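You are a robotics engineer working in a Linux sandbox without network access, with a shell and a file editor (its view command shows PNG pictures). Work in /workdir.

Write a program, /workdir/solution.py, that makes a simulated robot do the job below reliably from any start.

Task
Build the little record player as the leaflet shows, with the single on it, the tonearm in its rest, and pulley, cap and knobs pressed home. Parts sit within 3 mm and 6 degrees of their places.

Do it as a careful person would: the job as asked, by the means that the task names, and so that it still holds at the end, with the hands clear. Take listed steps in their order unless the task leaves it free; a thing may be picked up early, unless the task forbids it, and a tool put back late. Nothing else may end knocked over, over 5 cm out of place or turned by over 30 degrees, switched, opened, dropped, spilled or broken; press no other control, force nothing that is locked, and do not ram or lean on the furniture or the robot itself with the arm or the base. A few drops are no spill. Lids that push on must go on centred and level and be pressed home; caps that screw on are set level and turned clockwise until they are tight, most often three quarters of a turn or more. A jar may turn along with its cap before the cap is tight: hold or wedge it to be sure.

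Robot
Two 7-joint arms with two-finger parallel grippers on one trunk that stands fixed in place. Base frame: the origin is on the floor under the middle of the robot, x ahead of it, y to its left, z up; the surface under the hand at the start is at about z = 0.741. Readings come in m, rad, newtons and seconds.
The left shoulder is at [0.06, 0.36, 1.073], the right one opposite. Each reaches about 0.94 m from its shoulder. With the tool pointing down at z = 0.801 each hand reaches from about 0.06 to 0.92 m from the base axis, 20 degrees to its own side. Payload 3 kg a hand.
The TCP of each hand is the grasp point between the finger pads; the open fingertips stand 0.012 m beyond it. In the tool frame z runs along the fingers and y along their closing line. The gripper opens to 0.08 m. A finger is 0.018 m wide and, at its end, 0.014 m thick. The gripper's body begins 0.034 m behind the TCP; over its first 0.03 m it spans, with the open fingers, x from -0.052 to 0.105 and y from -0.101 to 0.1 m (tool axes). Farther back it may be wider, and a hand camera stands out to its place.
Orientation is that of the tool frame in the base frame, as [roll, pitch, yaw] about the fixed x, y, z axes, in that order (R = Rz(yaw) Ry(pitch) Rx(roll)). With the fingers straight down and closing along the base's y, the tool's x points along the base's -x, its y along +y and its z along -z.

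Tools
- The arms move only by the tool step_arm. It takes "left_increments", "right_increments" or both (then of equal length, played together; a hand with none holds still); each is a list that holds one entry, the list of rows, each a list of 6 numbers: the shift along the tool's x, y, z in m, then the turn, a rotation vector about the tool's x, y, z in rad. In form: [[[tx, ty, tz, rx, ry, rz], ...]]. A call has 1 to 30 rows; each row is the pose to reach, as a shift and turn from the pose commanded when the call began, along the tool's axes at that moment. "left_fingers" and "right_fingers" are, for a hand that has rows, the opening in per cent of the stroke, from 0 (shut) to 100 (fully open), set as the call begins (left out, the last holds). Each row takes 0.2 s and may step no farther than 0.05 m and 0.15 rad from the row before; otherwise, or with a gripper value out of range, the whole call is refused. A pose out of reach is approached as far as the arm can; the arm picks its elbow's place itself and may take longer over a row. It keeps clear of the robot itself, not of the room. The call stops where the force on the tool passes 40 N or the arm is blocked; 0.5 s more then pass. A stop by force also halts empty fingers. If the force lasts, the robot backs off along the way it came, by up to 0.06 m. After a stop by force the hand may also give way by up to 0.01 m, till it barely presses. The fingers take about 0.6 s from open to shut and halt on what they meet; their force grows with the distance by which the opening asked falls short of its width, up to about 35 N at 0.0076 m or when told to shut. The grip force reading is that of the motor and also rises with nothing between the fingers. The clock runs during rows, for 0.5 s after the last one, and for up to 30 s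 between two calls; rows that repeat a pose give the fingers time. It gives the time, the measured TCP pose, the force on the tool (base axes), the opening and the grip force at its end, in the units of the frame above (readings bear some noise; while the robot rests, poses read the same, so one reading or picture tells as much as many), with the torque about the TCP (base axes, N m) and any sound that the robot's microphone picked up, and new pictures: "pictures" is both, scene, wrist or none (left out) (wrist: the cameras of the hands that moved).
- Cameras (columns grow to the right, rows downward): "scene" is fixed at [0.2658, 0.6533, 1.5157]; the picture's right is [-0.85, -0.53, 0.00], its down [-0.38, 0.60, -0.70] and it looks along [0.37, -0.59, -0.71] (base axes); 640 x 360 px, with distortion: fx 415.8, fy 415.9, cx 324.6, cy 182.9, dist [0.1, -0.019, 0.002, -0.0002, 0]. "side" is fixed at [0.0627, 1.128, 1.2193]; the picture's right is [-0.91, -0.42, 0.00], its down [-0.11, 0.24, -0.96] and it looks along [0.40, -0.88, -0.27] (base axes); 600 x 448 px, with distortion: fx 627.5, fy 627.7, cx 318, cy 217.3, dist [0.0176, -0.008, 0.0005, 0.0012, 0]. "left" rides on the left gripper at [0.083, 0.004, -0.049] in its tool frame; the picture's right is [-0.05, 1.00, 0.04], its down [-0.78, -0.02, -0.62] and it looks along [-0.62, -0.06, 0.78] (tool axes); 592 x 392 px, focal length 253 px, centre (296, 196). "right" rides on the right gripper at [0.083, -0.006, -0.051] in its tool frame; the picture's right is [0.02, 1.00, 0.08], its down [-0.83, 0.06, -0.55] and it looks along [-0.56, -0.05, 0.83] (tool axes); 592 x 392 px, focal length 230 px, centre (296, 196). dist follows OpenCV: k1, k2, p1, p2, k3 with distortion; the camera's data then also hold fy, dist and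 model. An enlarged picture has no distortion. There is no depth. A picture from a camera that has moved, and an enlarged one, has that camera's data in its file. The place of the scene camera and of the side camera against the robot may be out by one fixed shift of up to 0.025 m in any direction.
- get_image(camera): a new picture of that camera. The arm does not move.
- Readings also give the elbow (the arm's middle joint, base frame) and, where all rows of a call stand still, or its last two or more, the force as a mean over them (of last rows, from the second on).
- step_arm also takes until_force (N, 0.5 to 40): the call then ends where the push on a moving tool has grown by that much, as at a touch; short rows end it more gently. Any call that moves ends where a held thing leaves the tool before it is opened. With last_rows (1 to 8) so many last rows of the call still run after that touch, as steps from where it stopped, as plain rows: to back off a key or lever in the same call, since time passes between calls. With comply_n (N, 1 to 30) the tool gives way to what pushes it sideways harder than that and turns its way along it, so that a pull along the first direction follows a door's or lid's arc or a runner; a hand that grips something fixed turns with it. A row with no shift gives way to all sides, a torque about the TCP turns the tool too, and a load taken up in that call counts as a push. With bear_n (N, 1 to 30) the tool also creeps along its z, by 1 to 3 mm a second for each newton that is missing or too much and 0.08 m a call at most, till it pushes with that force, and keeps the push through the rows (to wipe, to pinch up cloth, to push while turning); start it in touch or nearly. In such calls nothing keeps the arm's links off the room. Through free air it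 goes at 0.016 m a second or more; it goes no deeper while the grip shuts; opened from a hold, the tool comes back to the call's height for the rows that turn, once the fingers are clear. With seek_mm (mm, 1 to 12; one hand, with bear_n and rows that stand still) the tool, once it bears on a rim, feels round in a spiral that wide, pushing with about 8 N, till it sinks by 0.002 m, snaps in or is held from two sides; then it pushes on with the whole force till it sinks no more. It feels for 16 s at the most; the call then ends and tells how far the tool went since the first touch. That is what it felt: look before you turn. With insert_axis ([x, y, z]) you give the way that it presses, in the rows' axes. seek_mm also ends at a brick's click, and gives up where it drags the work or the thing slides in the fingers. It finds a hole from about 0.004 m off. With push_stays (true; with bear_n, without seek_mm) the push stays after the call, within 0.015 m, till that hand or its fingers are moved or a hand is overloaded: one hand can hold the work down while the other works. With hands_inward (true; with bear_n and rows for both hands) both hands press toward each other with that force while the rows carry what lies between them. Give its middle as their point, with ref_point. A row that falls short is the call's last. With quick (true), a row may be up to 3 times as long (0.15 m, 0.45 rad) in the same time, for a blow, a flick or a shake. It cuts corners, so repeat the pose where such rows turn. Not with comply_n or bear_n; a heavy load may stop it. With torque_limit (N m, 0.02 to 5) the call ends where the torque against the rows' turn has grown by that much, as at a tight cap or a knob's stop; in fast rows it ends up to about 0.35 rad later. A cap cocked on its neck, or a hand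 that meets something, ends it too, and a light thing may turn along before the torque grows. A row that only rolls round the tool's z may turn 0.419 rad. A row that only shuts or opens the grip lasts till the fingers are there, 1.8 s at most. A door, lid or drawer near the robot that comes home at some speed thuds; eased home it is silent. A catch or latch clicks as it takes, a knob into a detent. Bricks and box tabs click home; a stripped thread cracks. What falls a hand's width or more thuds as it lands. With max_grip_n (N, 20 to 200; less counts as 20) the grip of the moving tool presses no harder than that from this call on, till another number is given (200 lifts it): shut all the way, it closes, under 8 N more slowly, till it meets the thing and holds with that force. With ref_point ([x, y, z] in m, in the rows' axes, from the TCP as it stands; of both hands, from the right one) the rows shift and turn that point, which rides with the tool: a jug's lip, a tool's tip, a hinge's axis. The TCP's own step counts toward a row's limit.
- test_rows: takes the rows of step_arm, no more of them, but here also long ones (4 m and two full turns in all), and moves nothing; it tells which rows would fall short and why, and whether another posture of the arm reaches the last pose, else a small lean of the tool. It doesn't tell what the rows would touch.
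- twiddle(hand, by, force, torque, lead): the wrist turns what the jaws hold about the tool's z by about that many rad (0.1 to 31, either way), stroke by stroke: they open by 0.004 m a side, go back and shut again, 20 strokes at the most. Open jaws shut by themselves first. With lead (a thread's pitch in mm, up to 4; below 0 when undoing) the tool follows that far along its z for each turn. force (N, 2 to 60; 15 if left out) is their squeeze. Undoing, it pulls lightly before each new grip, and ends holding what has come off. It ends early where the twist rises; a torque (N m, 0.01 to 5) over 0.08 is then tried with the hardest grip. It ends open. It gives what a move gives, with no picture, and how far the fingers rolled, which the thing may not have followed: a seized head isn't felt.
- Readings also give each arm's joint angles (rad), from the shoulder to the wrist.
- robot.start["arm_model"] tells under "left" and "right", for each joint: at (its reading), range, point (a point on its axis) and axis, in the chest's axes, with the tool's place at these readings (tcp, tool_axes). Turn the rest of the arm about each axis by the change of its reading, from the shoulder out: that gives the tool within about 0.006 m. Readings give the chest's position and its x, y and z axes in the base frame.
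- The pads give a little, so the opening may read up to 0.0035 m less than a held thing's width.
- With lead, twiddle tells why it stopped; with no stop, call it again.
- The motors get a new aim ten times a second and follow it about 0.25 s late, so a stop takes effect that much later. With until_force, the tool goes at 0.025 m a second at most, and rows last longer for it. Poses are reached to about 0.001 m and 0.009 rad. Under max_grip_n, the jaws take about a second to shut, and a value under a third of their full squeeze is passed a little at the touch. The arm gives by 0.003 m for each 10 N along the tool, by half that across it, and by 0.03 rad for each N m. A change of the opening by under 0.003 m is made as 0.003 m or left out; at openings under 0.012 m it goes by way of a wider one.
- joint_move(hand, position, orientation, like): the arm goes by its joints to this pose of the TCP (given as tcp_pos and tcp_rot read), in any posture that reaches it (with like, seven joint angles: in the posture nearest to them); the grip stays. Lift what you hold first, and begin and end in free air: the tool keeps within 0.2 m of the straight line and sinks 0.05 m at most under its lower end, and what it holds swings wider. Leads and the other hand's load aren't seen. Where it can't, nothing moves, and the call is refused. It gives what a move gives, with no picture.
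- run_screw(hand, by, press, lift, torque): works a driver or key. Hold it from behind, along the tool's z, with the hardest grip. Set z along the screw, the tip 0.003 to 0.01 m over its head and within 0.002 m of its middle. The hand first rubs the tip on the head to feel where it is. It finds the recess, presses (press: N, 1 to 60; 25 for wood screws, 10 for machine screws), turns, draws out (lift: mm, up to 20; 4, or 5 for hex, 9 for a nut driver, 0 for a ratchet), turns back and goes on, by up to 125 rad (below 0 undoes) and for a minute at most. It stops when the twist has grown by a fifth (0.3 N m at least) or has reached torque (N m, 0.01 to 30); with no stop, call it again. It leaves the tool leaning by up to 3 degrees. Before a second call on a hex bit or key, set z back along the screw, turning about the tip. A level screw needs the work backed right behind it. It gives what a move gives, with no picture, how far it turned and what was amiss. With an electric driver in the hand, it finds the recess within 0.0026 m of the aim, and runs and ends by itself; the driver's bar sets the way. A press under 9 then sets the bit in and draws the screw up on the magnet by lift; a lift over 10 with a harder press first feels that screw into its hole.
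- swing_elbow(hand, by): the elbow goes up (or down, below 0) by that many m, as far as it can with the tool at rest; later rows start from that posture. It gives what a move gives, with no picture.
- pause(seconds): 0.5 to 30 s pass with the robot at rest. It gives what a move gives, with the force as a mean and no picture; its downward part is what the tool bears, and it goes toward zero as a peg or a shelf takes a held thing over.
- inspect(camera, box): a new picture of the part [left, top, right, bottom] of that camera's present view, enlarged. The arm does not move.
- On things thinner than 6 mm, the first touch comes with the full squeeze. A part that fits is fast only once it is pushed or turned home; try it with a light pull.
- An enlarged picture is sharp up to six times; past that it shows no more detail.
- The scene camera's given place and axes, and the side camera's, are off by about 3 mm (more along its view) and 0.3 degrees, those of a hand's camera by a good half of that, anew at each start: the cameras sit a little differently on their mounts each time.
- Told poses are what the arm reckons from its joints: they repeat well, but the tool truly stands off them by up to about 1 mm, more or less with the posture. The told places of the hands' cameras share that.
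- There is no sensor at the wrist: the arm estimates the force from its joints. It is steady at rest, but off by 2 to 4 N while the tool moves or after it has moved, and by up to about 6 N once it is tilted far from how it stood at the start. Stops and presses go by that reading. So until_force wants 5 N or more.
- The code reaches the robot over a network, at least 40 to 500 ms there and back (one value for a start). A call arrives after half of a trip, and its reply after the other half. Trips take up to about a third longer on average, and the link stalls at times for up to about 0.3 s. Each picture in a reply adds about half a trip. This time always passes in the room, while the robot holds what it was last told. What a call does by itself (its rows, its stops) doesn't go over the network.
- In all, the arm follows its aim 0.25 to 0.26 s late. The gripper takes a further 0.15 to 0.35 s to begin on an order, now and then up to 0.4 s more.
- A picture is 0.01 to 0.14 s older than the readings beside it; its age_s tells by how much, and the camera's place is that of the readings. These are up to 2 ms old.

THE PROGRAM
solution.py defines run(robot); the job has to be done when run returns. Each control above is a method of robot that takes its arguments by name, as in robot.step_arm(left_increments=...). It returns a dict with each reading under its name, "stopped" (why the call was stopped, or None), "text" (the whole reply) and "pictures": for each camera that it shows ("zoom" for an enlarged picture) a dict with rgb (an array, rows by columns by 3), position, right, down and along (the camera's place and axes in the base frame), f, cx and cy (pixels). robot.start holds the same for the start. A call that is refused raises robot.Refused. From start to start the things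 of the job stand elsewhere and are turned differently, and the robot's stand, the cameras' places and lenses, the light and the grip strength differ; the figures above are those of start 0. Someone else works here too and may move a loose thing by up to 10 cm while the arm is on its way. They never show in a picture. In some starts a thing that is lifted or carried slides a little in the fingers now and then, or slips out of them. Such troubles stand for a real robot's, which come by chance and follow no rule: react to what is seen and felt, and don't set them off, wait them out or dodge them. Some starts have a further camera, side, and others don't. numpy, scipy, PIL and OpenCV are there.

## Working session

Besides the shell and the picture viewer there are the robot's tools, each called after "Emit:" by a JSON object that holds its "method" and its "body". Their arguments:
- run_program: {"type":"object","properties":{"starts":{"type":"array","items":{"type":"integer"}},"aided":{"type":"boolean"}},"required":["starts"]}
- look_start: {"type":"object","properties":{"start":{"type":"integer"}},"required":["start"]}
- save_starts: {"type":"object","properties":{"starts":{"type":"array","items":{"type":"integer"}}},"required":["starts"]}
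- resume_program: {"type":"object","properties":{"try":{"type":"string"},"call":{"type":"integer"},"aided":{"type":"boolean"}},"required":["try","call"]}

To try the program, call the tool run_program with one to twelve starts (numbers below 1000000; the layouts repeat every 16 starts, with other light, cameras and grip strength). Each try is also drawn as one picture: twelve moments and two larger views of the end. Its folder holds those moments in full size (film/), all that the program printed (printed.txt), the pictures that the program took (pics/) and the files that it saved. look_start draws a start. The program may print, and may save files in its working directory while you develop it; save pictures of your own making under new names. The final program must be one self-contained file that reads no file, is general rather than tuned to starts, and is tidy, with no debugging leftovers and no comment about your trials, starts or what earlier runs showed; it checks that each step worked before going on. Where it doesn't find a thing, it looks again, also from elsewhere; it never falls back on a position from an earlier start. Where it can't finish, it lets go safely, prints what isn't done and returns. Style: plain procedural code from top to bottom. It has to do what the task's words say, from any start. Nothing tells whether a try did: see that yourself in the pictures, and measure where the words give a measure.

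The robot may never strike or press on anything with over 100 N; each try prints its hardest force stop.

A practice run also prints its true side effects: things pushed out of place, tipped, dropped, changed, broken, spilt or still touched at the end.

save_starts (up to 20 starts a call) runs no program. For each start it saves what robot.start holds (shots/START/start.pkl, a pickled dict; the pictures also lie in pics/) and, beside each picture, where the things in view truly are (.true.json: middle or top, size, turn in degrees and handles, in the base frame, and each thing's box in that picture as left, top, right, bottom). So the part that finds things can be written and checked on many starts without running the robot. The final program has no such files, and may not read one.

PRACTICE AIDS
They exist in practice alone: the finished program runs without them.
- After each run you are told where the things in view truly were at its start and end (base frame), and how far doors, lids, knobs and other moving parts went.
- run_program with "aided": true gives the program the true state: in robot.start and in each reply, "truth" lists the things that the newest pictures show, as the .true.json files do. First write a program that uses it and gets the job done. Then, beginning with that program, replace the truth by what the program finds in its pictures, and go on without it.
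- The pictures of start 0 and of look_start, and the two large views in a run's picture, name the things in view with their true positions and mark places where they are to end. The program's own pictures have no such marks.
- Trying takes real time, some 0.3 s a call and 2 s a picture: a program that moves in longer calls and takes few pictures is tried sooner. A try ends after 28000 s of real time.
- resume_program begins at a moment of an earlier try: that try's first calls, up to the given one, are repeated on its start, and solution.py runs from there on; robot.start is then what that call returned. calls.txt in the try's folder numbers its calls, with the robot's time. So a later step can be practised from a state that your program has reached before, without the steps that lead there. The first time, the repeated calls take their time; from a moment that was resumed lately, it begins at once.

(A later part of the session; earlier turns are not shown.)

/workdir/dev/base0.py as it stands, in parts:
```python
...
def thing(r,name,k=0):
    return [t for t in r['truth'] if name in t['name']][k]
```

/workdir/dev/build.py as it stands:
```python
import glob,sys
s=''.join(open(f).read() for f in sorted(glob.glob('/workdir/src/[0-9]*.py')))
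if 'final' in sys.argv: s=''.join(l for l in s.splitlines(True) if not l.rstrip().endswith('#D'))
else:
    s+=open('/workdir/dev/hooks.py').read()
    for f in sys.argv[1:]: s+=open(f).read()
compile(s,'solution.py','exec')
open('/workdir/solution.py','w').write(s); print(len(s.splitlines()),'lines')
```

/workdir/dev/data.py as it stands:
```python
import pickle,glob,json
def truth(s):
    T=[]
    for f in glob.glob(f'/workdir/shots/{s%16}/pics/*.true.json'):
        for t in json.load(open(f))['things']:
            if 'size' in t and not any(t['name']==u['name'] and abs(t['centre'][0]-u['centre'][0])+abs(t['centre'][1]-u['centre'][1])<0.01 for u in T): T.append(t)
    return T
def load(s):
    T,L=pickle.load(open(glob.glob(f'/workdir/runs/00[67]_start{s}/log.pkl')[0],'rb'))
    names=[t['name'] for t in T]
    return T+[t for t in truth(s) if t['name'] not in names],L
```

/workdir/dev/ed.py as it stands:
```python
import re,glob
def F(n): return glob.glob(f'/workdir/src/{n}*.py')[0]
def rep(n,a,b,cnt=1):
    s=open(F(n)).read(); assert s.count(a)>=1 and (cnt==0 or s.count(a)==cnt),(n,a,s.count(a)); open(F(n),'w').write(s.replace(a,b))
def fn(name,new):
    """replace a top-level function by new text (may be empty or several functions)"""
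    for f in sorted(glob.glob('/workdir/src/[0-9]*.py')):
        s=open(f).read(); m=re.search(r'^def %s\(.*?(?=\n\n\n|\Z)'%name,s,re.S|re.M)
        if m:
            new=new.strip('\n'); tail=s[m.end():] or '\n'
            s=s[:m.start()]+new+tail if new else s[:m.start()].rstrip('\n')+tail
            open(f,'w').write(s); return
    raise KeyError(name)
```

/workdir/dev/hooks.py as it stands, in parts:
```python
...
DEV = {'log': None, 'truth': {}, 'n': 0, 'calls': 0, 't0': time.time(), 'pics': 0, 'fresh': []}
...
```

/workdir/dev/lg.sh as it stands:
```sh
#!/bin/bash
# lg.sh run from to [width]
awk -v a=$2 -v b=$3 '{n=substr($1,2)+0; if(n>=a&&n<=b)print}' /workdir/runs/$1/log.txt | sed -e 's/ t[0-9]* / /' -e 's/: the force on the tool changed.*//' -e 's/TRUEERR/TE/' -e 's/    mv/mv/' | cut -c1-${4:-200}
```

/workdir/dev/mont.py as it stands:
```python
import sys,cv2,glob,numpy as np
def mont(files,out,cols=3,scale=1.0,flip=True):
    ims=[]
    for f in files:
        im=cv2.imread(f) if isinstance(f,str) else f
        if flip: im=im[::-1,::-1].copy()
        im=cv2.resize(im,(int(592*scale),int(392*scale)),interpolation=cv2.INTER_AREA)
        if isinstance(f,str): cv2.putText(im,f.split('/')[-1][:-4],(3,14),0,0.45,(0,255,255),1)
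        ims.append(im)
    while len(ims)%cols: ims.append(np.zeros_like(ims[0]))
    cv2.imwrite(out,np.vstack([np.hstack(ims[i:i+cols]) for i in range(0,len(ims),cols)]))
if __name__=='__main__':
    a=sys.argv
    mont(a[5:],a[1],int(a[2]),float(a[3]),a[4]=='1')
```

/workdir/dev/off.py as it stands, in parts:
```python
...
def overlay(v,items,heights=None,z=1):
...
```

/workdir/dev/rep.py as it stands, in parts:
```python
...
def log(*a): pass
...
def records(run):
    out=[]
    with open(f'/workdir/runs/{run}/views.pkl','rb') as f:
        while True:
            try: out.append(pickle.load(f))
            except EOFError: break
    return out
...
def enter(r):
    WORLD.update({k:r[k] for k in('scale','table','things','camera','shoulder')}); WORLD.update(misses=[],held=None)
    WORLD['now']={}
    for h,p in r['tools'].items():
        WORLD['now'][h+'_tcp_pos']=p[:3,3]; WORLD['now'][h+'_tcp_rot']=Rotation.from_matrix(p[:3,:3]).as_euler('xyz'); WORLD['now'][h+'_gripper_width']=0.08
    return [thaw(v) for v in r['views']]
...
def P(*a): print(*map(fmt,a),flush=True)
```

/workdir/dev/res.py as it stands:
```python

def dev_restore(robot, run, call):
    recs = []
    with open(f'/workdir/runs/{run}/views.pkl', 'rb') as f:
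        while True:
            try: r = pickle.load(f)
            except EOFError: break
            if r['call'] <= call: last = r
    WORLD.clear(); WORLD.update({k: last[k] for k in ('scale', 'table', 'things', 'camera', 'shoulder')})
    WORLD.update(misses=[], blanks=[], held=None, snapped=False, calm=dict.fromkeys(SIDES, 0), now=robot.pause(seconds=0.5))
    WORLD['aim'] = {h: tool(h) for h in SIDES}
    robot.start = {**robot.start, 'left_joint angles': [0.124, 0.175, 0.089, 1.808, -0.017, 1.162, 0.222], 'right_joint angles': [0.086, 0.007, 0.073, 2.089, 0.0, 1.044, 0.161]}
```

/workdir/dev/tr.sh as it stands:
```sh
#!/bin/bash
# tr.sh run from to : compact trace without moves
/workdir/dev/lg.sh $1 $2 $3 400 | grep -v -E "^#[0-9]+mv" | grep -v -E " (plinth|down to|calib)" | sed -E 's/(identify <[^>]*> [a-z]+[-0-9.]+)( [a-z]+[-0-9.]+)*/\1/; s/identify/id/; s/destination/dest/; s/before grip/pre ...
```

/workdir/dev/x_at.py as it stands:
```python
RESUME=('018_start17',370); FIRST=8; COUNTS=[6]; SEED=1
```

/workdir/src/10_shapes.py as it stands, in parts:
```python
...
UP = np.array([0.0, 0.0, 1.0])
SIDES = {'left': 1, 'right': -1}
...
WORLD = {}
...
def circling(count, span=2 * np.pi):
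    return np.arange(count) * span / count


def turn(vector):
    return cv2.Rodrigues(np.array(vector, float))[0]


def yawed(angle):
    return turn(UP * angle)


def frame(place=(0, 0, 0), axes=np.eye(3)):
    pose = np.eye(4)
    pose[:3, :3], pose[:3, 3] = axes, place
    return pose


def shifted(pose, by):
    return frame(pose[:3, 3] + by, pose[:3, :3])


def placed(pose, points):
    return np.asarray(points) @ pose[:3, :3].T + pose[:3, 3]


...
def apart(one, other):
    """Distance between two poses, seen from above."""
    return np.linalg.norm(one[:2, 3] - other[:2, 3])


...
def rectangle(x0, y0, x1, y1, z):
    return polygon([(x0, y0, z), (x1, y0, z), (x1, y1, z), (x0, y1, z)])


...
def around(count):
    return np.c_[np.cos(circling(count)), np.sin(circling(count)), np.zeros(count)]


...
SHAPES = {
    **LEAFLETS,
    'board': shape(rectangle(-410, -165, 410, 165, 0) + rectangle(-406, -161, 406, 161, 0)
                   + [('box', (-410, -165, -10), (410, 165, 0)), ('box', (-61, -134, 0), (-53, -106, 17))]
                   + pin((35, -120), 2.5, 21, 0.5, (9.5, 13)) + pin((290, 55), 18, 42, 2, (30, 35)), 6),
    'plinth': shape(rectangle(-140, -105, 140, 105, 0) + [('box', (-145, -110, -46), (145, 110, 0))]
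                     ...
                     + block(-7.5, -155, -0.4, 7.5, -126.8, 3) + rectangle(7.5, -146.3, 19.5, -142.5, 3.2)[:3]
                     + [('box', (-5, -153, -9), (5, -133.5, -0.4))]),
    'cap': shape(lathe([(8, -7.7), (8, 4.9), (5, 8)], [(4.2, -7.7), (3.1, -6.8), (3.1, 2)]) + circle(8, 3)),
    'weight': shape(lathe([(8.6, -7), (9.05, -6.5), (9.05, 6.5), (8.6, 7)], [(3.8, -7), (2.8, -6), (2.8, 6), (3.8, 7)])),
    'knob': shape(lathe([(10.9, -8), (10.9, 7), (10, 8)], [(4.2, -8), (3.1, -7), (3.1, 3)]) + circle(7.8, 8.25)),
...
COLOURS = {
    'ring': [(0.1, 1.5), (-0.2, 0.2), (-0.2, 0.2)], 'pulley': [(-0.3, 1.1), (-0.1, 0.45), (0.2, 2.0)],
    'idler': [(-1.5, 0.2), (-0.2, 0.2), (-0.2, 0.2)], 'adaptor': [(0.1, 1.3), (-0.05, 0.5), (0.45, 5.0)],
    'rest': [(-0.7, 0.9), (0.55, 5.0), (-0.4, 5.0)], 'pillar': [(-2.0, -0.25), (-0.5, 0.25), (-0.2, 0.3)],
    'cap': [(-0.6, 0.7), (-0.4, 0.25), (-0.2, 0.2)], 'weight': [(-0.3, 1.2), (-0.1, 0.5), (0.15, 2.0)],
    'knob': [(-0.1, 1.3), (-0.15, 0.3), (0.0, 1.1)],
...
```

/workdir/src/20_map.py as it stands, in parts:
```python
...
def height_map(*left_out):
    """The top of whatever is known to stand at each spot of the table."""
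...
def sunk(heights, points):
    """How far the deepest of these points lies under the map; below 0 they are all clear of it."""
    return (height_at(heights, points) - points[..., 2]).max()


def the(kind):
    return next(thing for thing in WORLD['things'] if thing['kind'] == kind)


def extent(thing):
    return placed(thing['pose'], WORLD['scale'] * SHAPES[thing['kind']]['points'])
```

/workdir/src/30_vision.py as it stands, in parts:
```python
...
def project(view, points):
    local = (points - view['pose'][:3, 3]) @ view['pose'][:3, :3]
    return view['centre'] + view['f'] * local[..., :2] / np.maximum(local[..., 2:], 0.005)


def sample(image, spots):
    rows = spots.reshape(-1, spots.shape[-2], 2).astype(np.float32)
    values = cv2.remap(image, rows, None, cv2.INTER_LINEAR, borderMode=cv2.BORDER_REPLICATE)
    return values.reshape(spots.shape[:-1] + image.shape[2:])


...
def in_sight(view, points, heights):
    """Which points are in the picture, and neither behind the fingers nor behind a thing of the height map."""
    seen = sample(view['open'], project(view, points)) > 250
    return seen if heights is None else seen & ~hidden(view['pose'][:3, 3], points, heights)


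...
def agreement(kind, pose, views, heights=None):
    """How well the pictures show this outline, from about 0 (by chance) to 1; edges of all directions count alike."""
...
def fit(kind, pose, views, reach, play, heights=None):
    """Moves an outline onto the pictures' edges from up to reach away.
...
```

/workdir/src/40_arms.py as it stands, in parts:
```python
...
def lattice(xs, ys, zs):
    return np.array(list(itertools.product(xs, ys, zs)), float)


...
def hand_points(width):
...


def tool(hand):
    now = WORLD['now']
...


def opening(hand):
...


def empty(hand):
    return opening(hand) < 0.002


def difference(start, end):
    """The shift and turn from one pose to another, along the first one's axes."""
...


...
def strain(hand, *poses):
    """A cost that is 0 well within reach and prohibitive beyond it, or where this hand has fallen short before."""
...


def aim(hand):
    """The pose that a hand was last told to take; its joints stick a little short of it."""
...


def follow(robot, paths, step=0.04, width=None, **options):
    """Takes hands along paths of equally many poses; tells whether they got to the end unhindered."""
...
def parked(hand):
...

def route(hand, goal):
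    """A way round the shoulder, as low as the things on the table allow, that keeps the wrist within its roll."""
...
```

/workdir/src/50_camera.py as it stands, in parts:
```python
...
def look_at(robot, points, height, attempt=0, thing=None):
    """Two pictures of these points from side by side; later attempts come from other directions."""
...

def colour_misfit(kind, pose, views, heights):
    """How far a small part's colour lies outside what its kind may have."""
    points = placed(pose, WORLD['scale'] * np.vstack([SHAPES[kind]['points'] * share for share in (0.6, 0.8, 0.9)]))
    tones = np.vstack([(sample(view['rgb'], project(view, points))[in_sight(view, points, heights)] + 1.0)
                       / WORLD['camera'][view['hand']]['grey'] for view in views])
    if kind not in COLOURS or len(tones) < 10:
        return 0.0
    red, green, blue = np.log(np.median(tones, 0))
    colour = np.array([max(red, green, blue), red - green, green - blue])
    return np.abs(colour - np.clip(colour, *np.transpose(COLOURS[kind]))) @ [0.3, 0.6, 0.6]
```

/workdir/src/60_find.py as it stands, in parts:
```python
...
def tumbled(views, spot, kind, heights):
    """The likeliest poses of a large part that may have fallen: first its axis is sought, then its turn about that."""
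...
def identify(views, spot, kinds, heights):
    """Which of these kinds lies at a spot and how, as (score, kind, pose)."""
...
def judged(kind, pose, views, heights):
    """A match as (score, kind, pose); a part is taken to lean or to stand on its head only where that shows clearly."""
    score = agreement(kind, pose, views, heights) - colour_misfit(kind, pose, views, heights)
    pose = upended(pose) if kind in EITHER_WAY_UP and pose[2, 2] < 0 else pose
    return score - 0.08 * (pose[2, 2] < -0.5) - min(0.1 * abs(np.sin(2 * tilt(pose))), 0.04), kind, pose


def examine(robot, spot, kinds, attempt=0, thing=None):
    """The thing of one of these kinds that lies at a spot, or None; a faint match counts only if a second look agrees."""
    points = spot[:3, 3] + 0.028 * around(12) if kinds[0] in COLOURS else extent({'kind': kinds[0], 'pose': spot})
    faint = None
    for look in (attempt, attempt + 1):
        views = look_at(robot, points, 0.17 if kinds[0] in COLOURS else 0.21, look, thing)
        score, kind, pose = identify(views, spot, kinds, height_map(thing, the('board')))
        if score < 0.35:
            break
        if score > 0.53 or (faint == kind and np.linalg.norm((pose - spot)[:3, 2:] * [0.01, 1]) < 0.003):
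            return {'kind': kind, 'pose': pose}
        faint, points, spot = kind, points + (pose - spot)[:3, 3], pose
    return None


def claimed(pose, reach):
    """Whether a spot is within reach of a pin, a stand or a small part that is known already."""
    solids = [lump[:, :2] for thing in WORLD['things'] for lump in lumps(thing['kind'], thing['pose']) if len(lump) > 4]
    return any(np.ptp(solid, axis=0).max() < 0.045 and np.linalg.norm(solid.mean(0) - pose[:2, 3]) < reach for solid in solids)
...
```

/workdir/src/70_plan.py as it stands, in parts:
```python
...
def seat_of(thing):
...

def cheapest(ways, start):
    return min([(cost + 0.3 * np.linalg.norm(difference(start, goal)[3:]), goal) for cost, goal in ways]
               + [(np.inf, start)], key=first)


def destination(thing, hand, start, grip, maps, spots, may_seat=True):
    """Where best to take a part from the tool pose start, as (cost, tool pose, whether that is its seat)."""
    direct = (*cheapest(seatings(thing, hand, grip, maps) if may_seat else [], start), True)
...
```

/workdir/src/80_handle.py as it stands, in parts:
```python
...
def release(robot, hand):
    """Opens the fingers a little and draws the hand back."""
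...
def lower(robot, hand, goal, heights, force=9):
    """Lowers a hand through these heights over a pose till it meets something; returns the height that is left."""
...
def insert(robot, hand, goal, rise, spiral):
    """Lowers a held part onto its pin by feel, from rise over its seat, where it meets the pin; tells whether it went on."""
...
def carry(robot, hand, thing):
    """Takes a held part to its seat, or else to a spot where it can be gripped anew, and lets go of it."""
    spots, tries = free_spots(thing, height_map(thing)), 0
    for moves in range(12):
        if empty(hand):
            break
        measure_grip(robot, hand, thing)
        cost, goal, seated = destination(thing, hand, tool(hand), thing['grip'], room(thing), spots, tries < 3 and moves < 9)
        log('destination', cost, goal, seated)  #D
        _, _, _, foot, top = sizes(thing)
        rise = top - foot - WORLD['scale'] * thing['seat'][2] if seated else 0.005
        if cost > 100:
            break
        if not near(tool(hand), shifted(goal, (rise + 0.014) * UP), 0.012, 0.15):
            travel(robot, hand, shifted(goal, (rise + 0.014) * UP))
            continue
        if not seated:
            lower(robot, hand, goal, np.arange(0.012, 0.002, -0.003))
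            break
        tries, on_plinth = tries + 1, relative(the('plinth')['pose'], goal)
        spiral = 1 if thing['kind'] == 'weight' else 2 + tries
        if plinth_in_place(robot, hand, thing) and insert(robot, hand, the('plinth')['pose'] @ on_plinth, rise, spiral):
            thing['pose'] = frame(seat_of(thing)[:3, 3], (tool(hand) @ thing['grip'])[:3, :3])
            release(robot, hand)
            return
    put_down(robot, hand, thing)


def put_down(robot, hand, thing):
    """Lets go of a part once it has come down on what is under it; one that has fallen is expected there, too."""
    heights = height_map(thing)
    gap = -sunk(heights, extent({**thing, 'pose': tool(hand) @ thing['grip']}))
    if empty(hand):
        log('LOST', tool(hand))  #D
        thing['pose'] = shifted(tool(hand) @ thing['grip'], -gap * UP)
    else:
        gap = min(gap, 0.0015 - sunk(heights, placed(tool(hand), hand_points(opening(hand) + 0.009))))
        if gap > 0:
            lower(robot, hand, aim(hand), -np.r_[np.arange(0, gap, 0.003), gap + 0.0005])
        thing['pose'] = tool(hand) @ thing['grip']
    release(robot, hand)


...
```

```bash
cd /workdir && cat > /tmp/e5.py <<'EOF'
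import sys; sys.path.insert(0,'/workdir/dev')
from ed import *
rep('10', """
                     + [('box', (-5, -153, -9), (5, -133.5, -0.4))]),
""", """
                     + [('box', (-5, -153, -9), (5, -133.5, -0.4))] + rectangle(-5, -153, 5, -133.5, -9)),
""")
fn('colour_misfit', '''
def colour_misfit(kind, pose, views, heights):
    """How far a small part's colour lies outside its kind's range; a tonearm on its back must show its white cartridge."""
    points, ranges = np.vstack([SHAPES[kind]['points'] * share for share in (0.6, 0.8, 0.9)]), COLOURS.get(kind)
    if kind == 'tonearm' and pose[2, 2] < 0:
        points, ranges = lattice((-2, 0, 2), range(-150, -136, 3), [-9]), COLOURS['ring']
    points = placed(pose, WORLD['scale'] * points)
    tones = np.vstack([(sample(view['rgb'], project(view, points))[in_sight(view, points, heights)] + 1.0)
                       / WORLD['camera'][view['hand']]['grey'] for view in views])
    if not ranges or len(tones) < 10:
        return 0.0
    red, green, blue = np.log(np.median(tones, 0))
    colour = np.array([max(red, green, blue), red - green, green - blue])
    return np.abs(colour - np.clip(colour, *np.transpose(ranges))) @ [0.3, 0.6, 0.6]
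''')
fn('put_down', '''
def put_down(robot, hand, thing):
    """Lets go of a part as low as the hand can bring it; one that has fallen is expected down there, too."""
    heights, pose = height_map(thing), tool(hand) @ thing['grip']
    gap = -sunk(heights, extent({**thing, 'pose': pose}))
    thing['pose'] = shifted(pose, -max(gap, 0) * UP)
    gap = min(gap, 0.0015 - sunk(heights, placed(tool(hand), hand_points(opening(hand) + 0.009))))
    if empty(hand): log('LOST', tool(hand))  #D
    if gap > 0 and not empty(hand):
        lower(robot, hand, aim(hand), -np.r_[np.arange(0, gap, 0.003), gap + 0.0005])
    release(robot, hand)
''')
fn('cheapest', '''
def cheapest(ways, start):
    """The best of these (cost, pose), with a liking for those that need no further turn from start."""
    angles = [np.linalg.norm(difference(start, goal)[3:]) for _, goal in ways]
    return min([(cost + 0.3 * angle + 0.4 * (angle > 0.15), goal) for (cost, goal), angle in zip(ways, angles)],
               key=first, default=(np.inf, start))
''')
EOF
python /tmp/e5.py; cat > dev/t_flip.py <<'EOF'
from rep import *
import off,re
for n in ('log','dev_draw','dev_error'): setattr(off,n,globals()[n])
R=[]
for run in sys.argv[1:]:
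    for r in records(run):
        if r['tag']!='id' or r['items'][0][0]!='tonearm': continue
        pose=r['items'][0][1]; views=enter(r); th=[t for t in WORLD['things'] if t['kind']=='tonearm']; heights=height_map(*th,the('board'))
        if run=='020_start39' and r['call'] in (563,568): pose=tumbled(views,frame(np.array([596,-2,796])/1000,yawed(np.radians(-133))),'tonearm',None)[0]
        if pose[2,2]<0: pose=pose@frame(axes=turn([0,np.pi,0]))
        o=[]
        for p in (pose,pose@frame(axes=turn([0,np.pi,0]))):
            p=fit('tonearm',p,views,0.003,(0.003,)*3+(0.1,)*3,heights); o+=[agreement('tonearm',p,views,heights),judged('tonearm',p,views,heights)[0]]
        if max(o)<0.35: continue
        R.append(o)
        if o[1]-o[3]<0.15 or o[1]<0.55: P(run,r['call'],np.array(o))
R=np.array(R); P(len(R),np.percentile(R[:,1],[0,10,50]),np.percentile(R[:,0]-R[:,2],[0,10,50]))
EOF
cd dev; python t_flip.py 023_start17 020_start39 $(cd ../runs; ls -d 018_* 014_*)
```

```text
023_start17 25 [0.69 0.67 0.64 0.54]
023_start17 45 [0.66 0.63 0.64 0.53]
023_start17 83 [0.65 0.61 0.61 0.49]
023_start17 102 [0.6 0.56 0.58 0.46]
023_start17 132 [0.36 0.32 0.24 0.2]
023_start17 159 [0.76 0.76 0.79 0.71]
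020_start39 563 [0.46 0.42 0.58 0.46]
020_start39 568 [0.52 0.48 0.65 0.53]
93 [0.32 0.6 0.69] [-0.13 0.07 0.13]
```

```bash
cd /workdir/dev && cat > /tmp/t1.py <<'EOF'
import sys; sys.path.insert(0,'/workdir/dev')
from rep import *
import off
for n in ('log','dev_draw','dev_error'): setattr(off,n,globals()[n])
rows=[]
for call in (159,102):
    r=[r for r in records('023_start17') if r['call']==call and r['tag']=='id'][0]; V=enter(r); p=r['items'][0][1]; ims=[]
    for q in (p,p@frame(axes=turn([0,np.pi,0]))):
        q=fit('tonearm',q,V,0.003,(0.003,)*3+(0.1,)*3)
        for y in (-142,16):
            v=V[0]; c=project(v,placed(q,WORLD['scale']*np.array([0,y,0.]))); im=overlay(v,[('tonearm',q)],None,2)
            im=cv2.copyMakeBorder(im,200,200,200,200,0); x,y=(c*2).astype(int)+200
            ims.append(im[y-140:y+140,x-140:x+140])
    rows.append(np.hstack(ims))
cv2.imwrite('/workdir/view/m.jpg',np.vstack(rows))
EOF
python /tmp/t1.py
```

```text
Traceback (most recent call last):
  File "/tmp/t1.py", line 14, in <module>
    rows.append(np.hstack(ims))
                ~~~~~~~~~^^^^^
ValueError: all the input array dimensions except for the concatenation axis must match exactly, but along dimension 0, the array at index 0 has size 0 and the array at index 1 has size 280
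```

View /workdir/view/m.jpg

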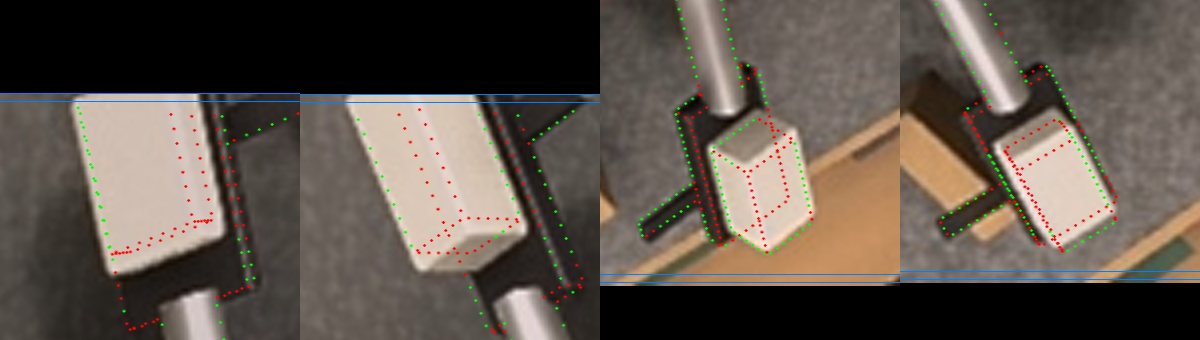

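```bash
cd /workdir && cat > /tmp/e6.py <<'EOF'
import sys; sys.path.insert(0,'/workdir/dev')
from ed import *
rep('50', """    if not ranges or len(tones) < 10:
        return 0.0
""", """    if not ranges or len(tones) < 10:
        return 0.2 * bool(ranges)
""")
fn('examine', '''
def examine(robot, spot, kinds, attempt=0, thing=None):
    """The thing of one of these kinds that lies at a spot, or None; if faint or partly out of view, it gets a second look."""
    small, before = kinds[0] in COLOURS, None
    for look in (attempt, attempt + 1):
        points = spot[:3, 3] + 0.028 * around(12) if small else extent({'kind': kinds[0], 'pose': spot})
        views = look_at(robot, points, 0.17 if small else 0.21, look, thing)
        score, kind, pose = identify(views, spot, kinds, height_map(thing, the('board')))
        if score < 0.35:
            break
        found = {'kind': kind, 'pose': pose}
        framed = np.abs(extent(found) - np.clip(extent(found), points.min(0), points.max(0)))[:, :2].max() < 0.012
        confirmed = before == kind and np.linalg.norm((pose - spot)[:3, 2:] * [0.01, 1]) < 0.003
        if confirmed or (score > 0.53 and (framed or before)):
            return found
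        before, spot = kind, pose
    return None
''')
EOF
python /tmp/e6.py; cd dev; python t_flip.py 023_start17 020_start39; cd ..;  echo "RESUME=('018_start20',278); FIRST=5; COUNTS=[6]; SEED=2" > dev/x_at.py; python dev/build.py dev/res.py dev/x_at.py dev/x_dropn.py
```

```text
023_start17 132 [0.36 0.32 0.24 0.2]
020_start39 563 [0.46 0.42 0.58 0.46]
020_start39 568 [0.52 0.48 0.65 0.53]
16 [0.32 0.45 0.65] [-0.13 -0.07 0.05]
1776 lines
```

Emit:
{"method": "resume_program", "body": {"try": "018_start20", "call": 278, "aided": true}}

```text
start 20: the program ran to its end; ended at 785 s after 61 calls; force stops 0; side effects: none; picture: runs/024_start20/film.png
truly, at the start (base frame, m): record player plinth middle [0.671, 0.002, 0.803], turned -91.0 degrees; idler wheel middle [0.486, -0.018, 0.76], turned 64.0 degrees; white bearing ring middle [0.549, 0.206, 0.759], turned -160.0 degrees; spoked platter middle [0.68, 0.324, 0.763], turned 178.0 degrees; yellow single adaptor middle [0.512, 0.187, 0.762], turned -34.0 degrees; vinyl single middle [0.678, -0.28, 0.79], turned -83.0 degrees; arm pillar middle [0.559, -0.219, 0.77], turned -138.0 degrees; red arm rest middle [0.458, -0.171, 0.765], turned 129.0 degrees; tonearm middle [0.509, 0.017, 0.778], turned 179.0 degrees; brass counterweight middle [0.63, -0.174, 0.762], turned 42.0 degrees; motor pulley middle [0.569, 0.301, 0.762], turned -12.0 degrees; steel pivot cap middle [0.554, -0.308, 0.763], turned 154.0 degrees; cream knob middle [0.495, -0.16, 0.763], turned -79.0 degrees; cream knob middle [0.609, -0.385, 0.763], turned -66.0 degrees; record player project board middle [0.627, -0.005, 0.77], turned -91.0 degrees; record player leaflet middle [1.004, 0.052, 0.875], turned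 -90.0 degrees
truly, at the end (base frame, m): record player plinth middle [0.671, 0.002, 0.803], turned -91.0 degrees; idler wheel middle [0.739, -0.029, 0.812], turned 152.0 degrees; white bearing ring middle [0.672, 0.04, 0.802], turned -161.0 degrees; spoked platter middle [0.672, 0.04, 0.814], turned 179.0 degrees; yellow single adaptor middle [0.672, 0.04, 0.827], turned -36.0 degrees; vinyl single middle [0.673, 0.04, 0.822], turned -105.0 degrees; arm pillar middle [0.559, -0.219, 0.77], turned -138.0 degrees; red arm rest middle [0.458, -0.171, 0.765], turned 129.0 degrees; tonearm middle [0.509, 0.017, 0.778], turned 179.0 degrees; brass counterweight middle [0.626, -0.165, 0.762], turned 43.0 degrees; motor pulley middle [0.741, -0.051, 0.811], turned 59.0 degrees; steel pivot cap middle [0.554, -0.308, 0.763], turned 154.0 degrees; cream knob middle [0.495, -0.16, 0.763], turned -79.0 degrees; cream knob middle [0.609, -0.385, 0.763], turned -66.0 degrees; record player project board middle [0.627, -0.004, 0.77], turned -91.0 degrees; record player leaflet middle [1.004, 0.052, 0.875], turned -90.0 degrees
single mounted drops 2 call 61
calls 61 real 976
```

```bash
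cd /workdir; dev/tr.sh 024_start20 0 300 110 | grep -v -E " (pre|held|LOST)"
```

```text
#6 id <678 -280 790 y0 t0.2> sing0.90 TE [0.1 -0.7 0.2] tilt 0
#6 == single aside 321 above -32.3 angle 0.207
#6 prise 1.02 right 2.97 -1 <668 -334 798 y-10 t161>
#11 touch 1.96
#19 id <694 -223 781 y170 t17.6> sing0.83 TE [0.4 -0.5 0.6] tilt 18
#19 == single aside 265 above -40.9 angle 17.6
#19 grip single 3.59 right <685 -270 797 y-10 t162> 0.0746
#26 dest 0.728 <658 -6.8 848 y-16 t179> True
#31 DROPPED single <658 -6.6 877 y-16 t179>
#38 id <676 1.0 830 y163 t11.3> sing0.86 TE [0.1 -1 0.5] tilt 11
#42 id <676 1.0 831 y164 t11.4> sing0.88 TE [0.3 -1 1] tilt 11
#42 == single aside 39.6 above 8.5 angle 11.4
#42 grip single 3.62 right <679 -48.5 822 y4 t168> 0.0746
#49 dest 1.03 <662 -7.4 849 y-11 t176> True
#54 DROPPED single <661 -7.7 878 y-11 t176>
#61 id <673 39.9 822 y149 t0.1> sing0.95 TE [0.1 -0.1 0.2] tilt 0
#61 == single aside 1.17 above -0.291 angle 0.101
```

```bash
cd /workdir && cat > dev/x_drop.py <<'EOF'

# stress test: parts are let fall once on their way
_travel, _mount = travel, mount
DROP = {'rng': None, 'done': set(), 'platter': None}
def travel(robot, hand, goal, alone=True):
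    th = WORLD['held']
    if th and id(th) not in DROP['done'] and hand == th['hand'] and apart(goal @ th['grip'], seat_of(th)) < 0.005:
        DROP['done'].add(id(th))
        if DROP['rng'] is None: DROP['rng'] = np.random.default_rng(int(1e7 * abs(robot.start['left_tcp_pos'][0])) + SEED)
        if DROP['rng'].random() > DROP_P.get(th['kind'], DROP_P['*']): return _travel(robot, hand, goal, alone)
        for other in SIDES:
            if other != hand: _travel(robot, other, parked(other), False)
        way = route(hand, goal); k = DROP['rng'].integers(1, max(len(way) - 3, 2))
        if th['kind'] == 'single':
            p = DROP['platter'][:3, 3] + 0.03 * UP
            c, flat = min(((strain(hand, g), g) for a in circling(12) for g in [frame(p, yawed(a)) @ np.linalg.inv(th['grip'])]), key=first)
            if c < 50 and DROP['rng'].random() < 0.5: way = route(hand, flat); k = len(way) - 1
        follow(robot, {hand: way[:k]})
        follow(robot, {hand: way[k:k + 3]}, width=opening(hand) + 0.008)
        follow(robot, {hand: [aim(hand)] * 2}, width=0)
        WORLD['now'] = robot.pause(seconds=2)
        log('DROPPED', th['kind'], tool(hand))
        return False
    return _travel(robot, hand, goal, alone)
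def mount(robot, thing):
    if thing['kind'] == 'platter': DROP['platter'] = thing['pose']
    if not _mount(robot, thing):
        print('FAILED', thing['kind'], DEV['calls']); log('FAILED', thing['kind'], thing['pose'])
        return thing['kind'] not in ('ring', 'platter', 'adaptor', 'pillar', 'tonearm', 'rest', 'single')
    return True
EOF
echo "DROP_P={'*':0.6,'single':1,'tonearm':1,'rest':1}; SEED=0" > dev/x_at.py; python dev/build.py dev/x_at.py dev/x_drop.py; df -h /workdir | tail -1
```

```text
1760 lines
/dev/vda        252G  6.1G   76G   8% /
```

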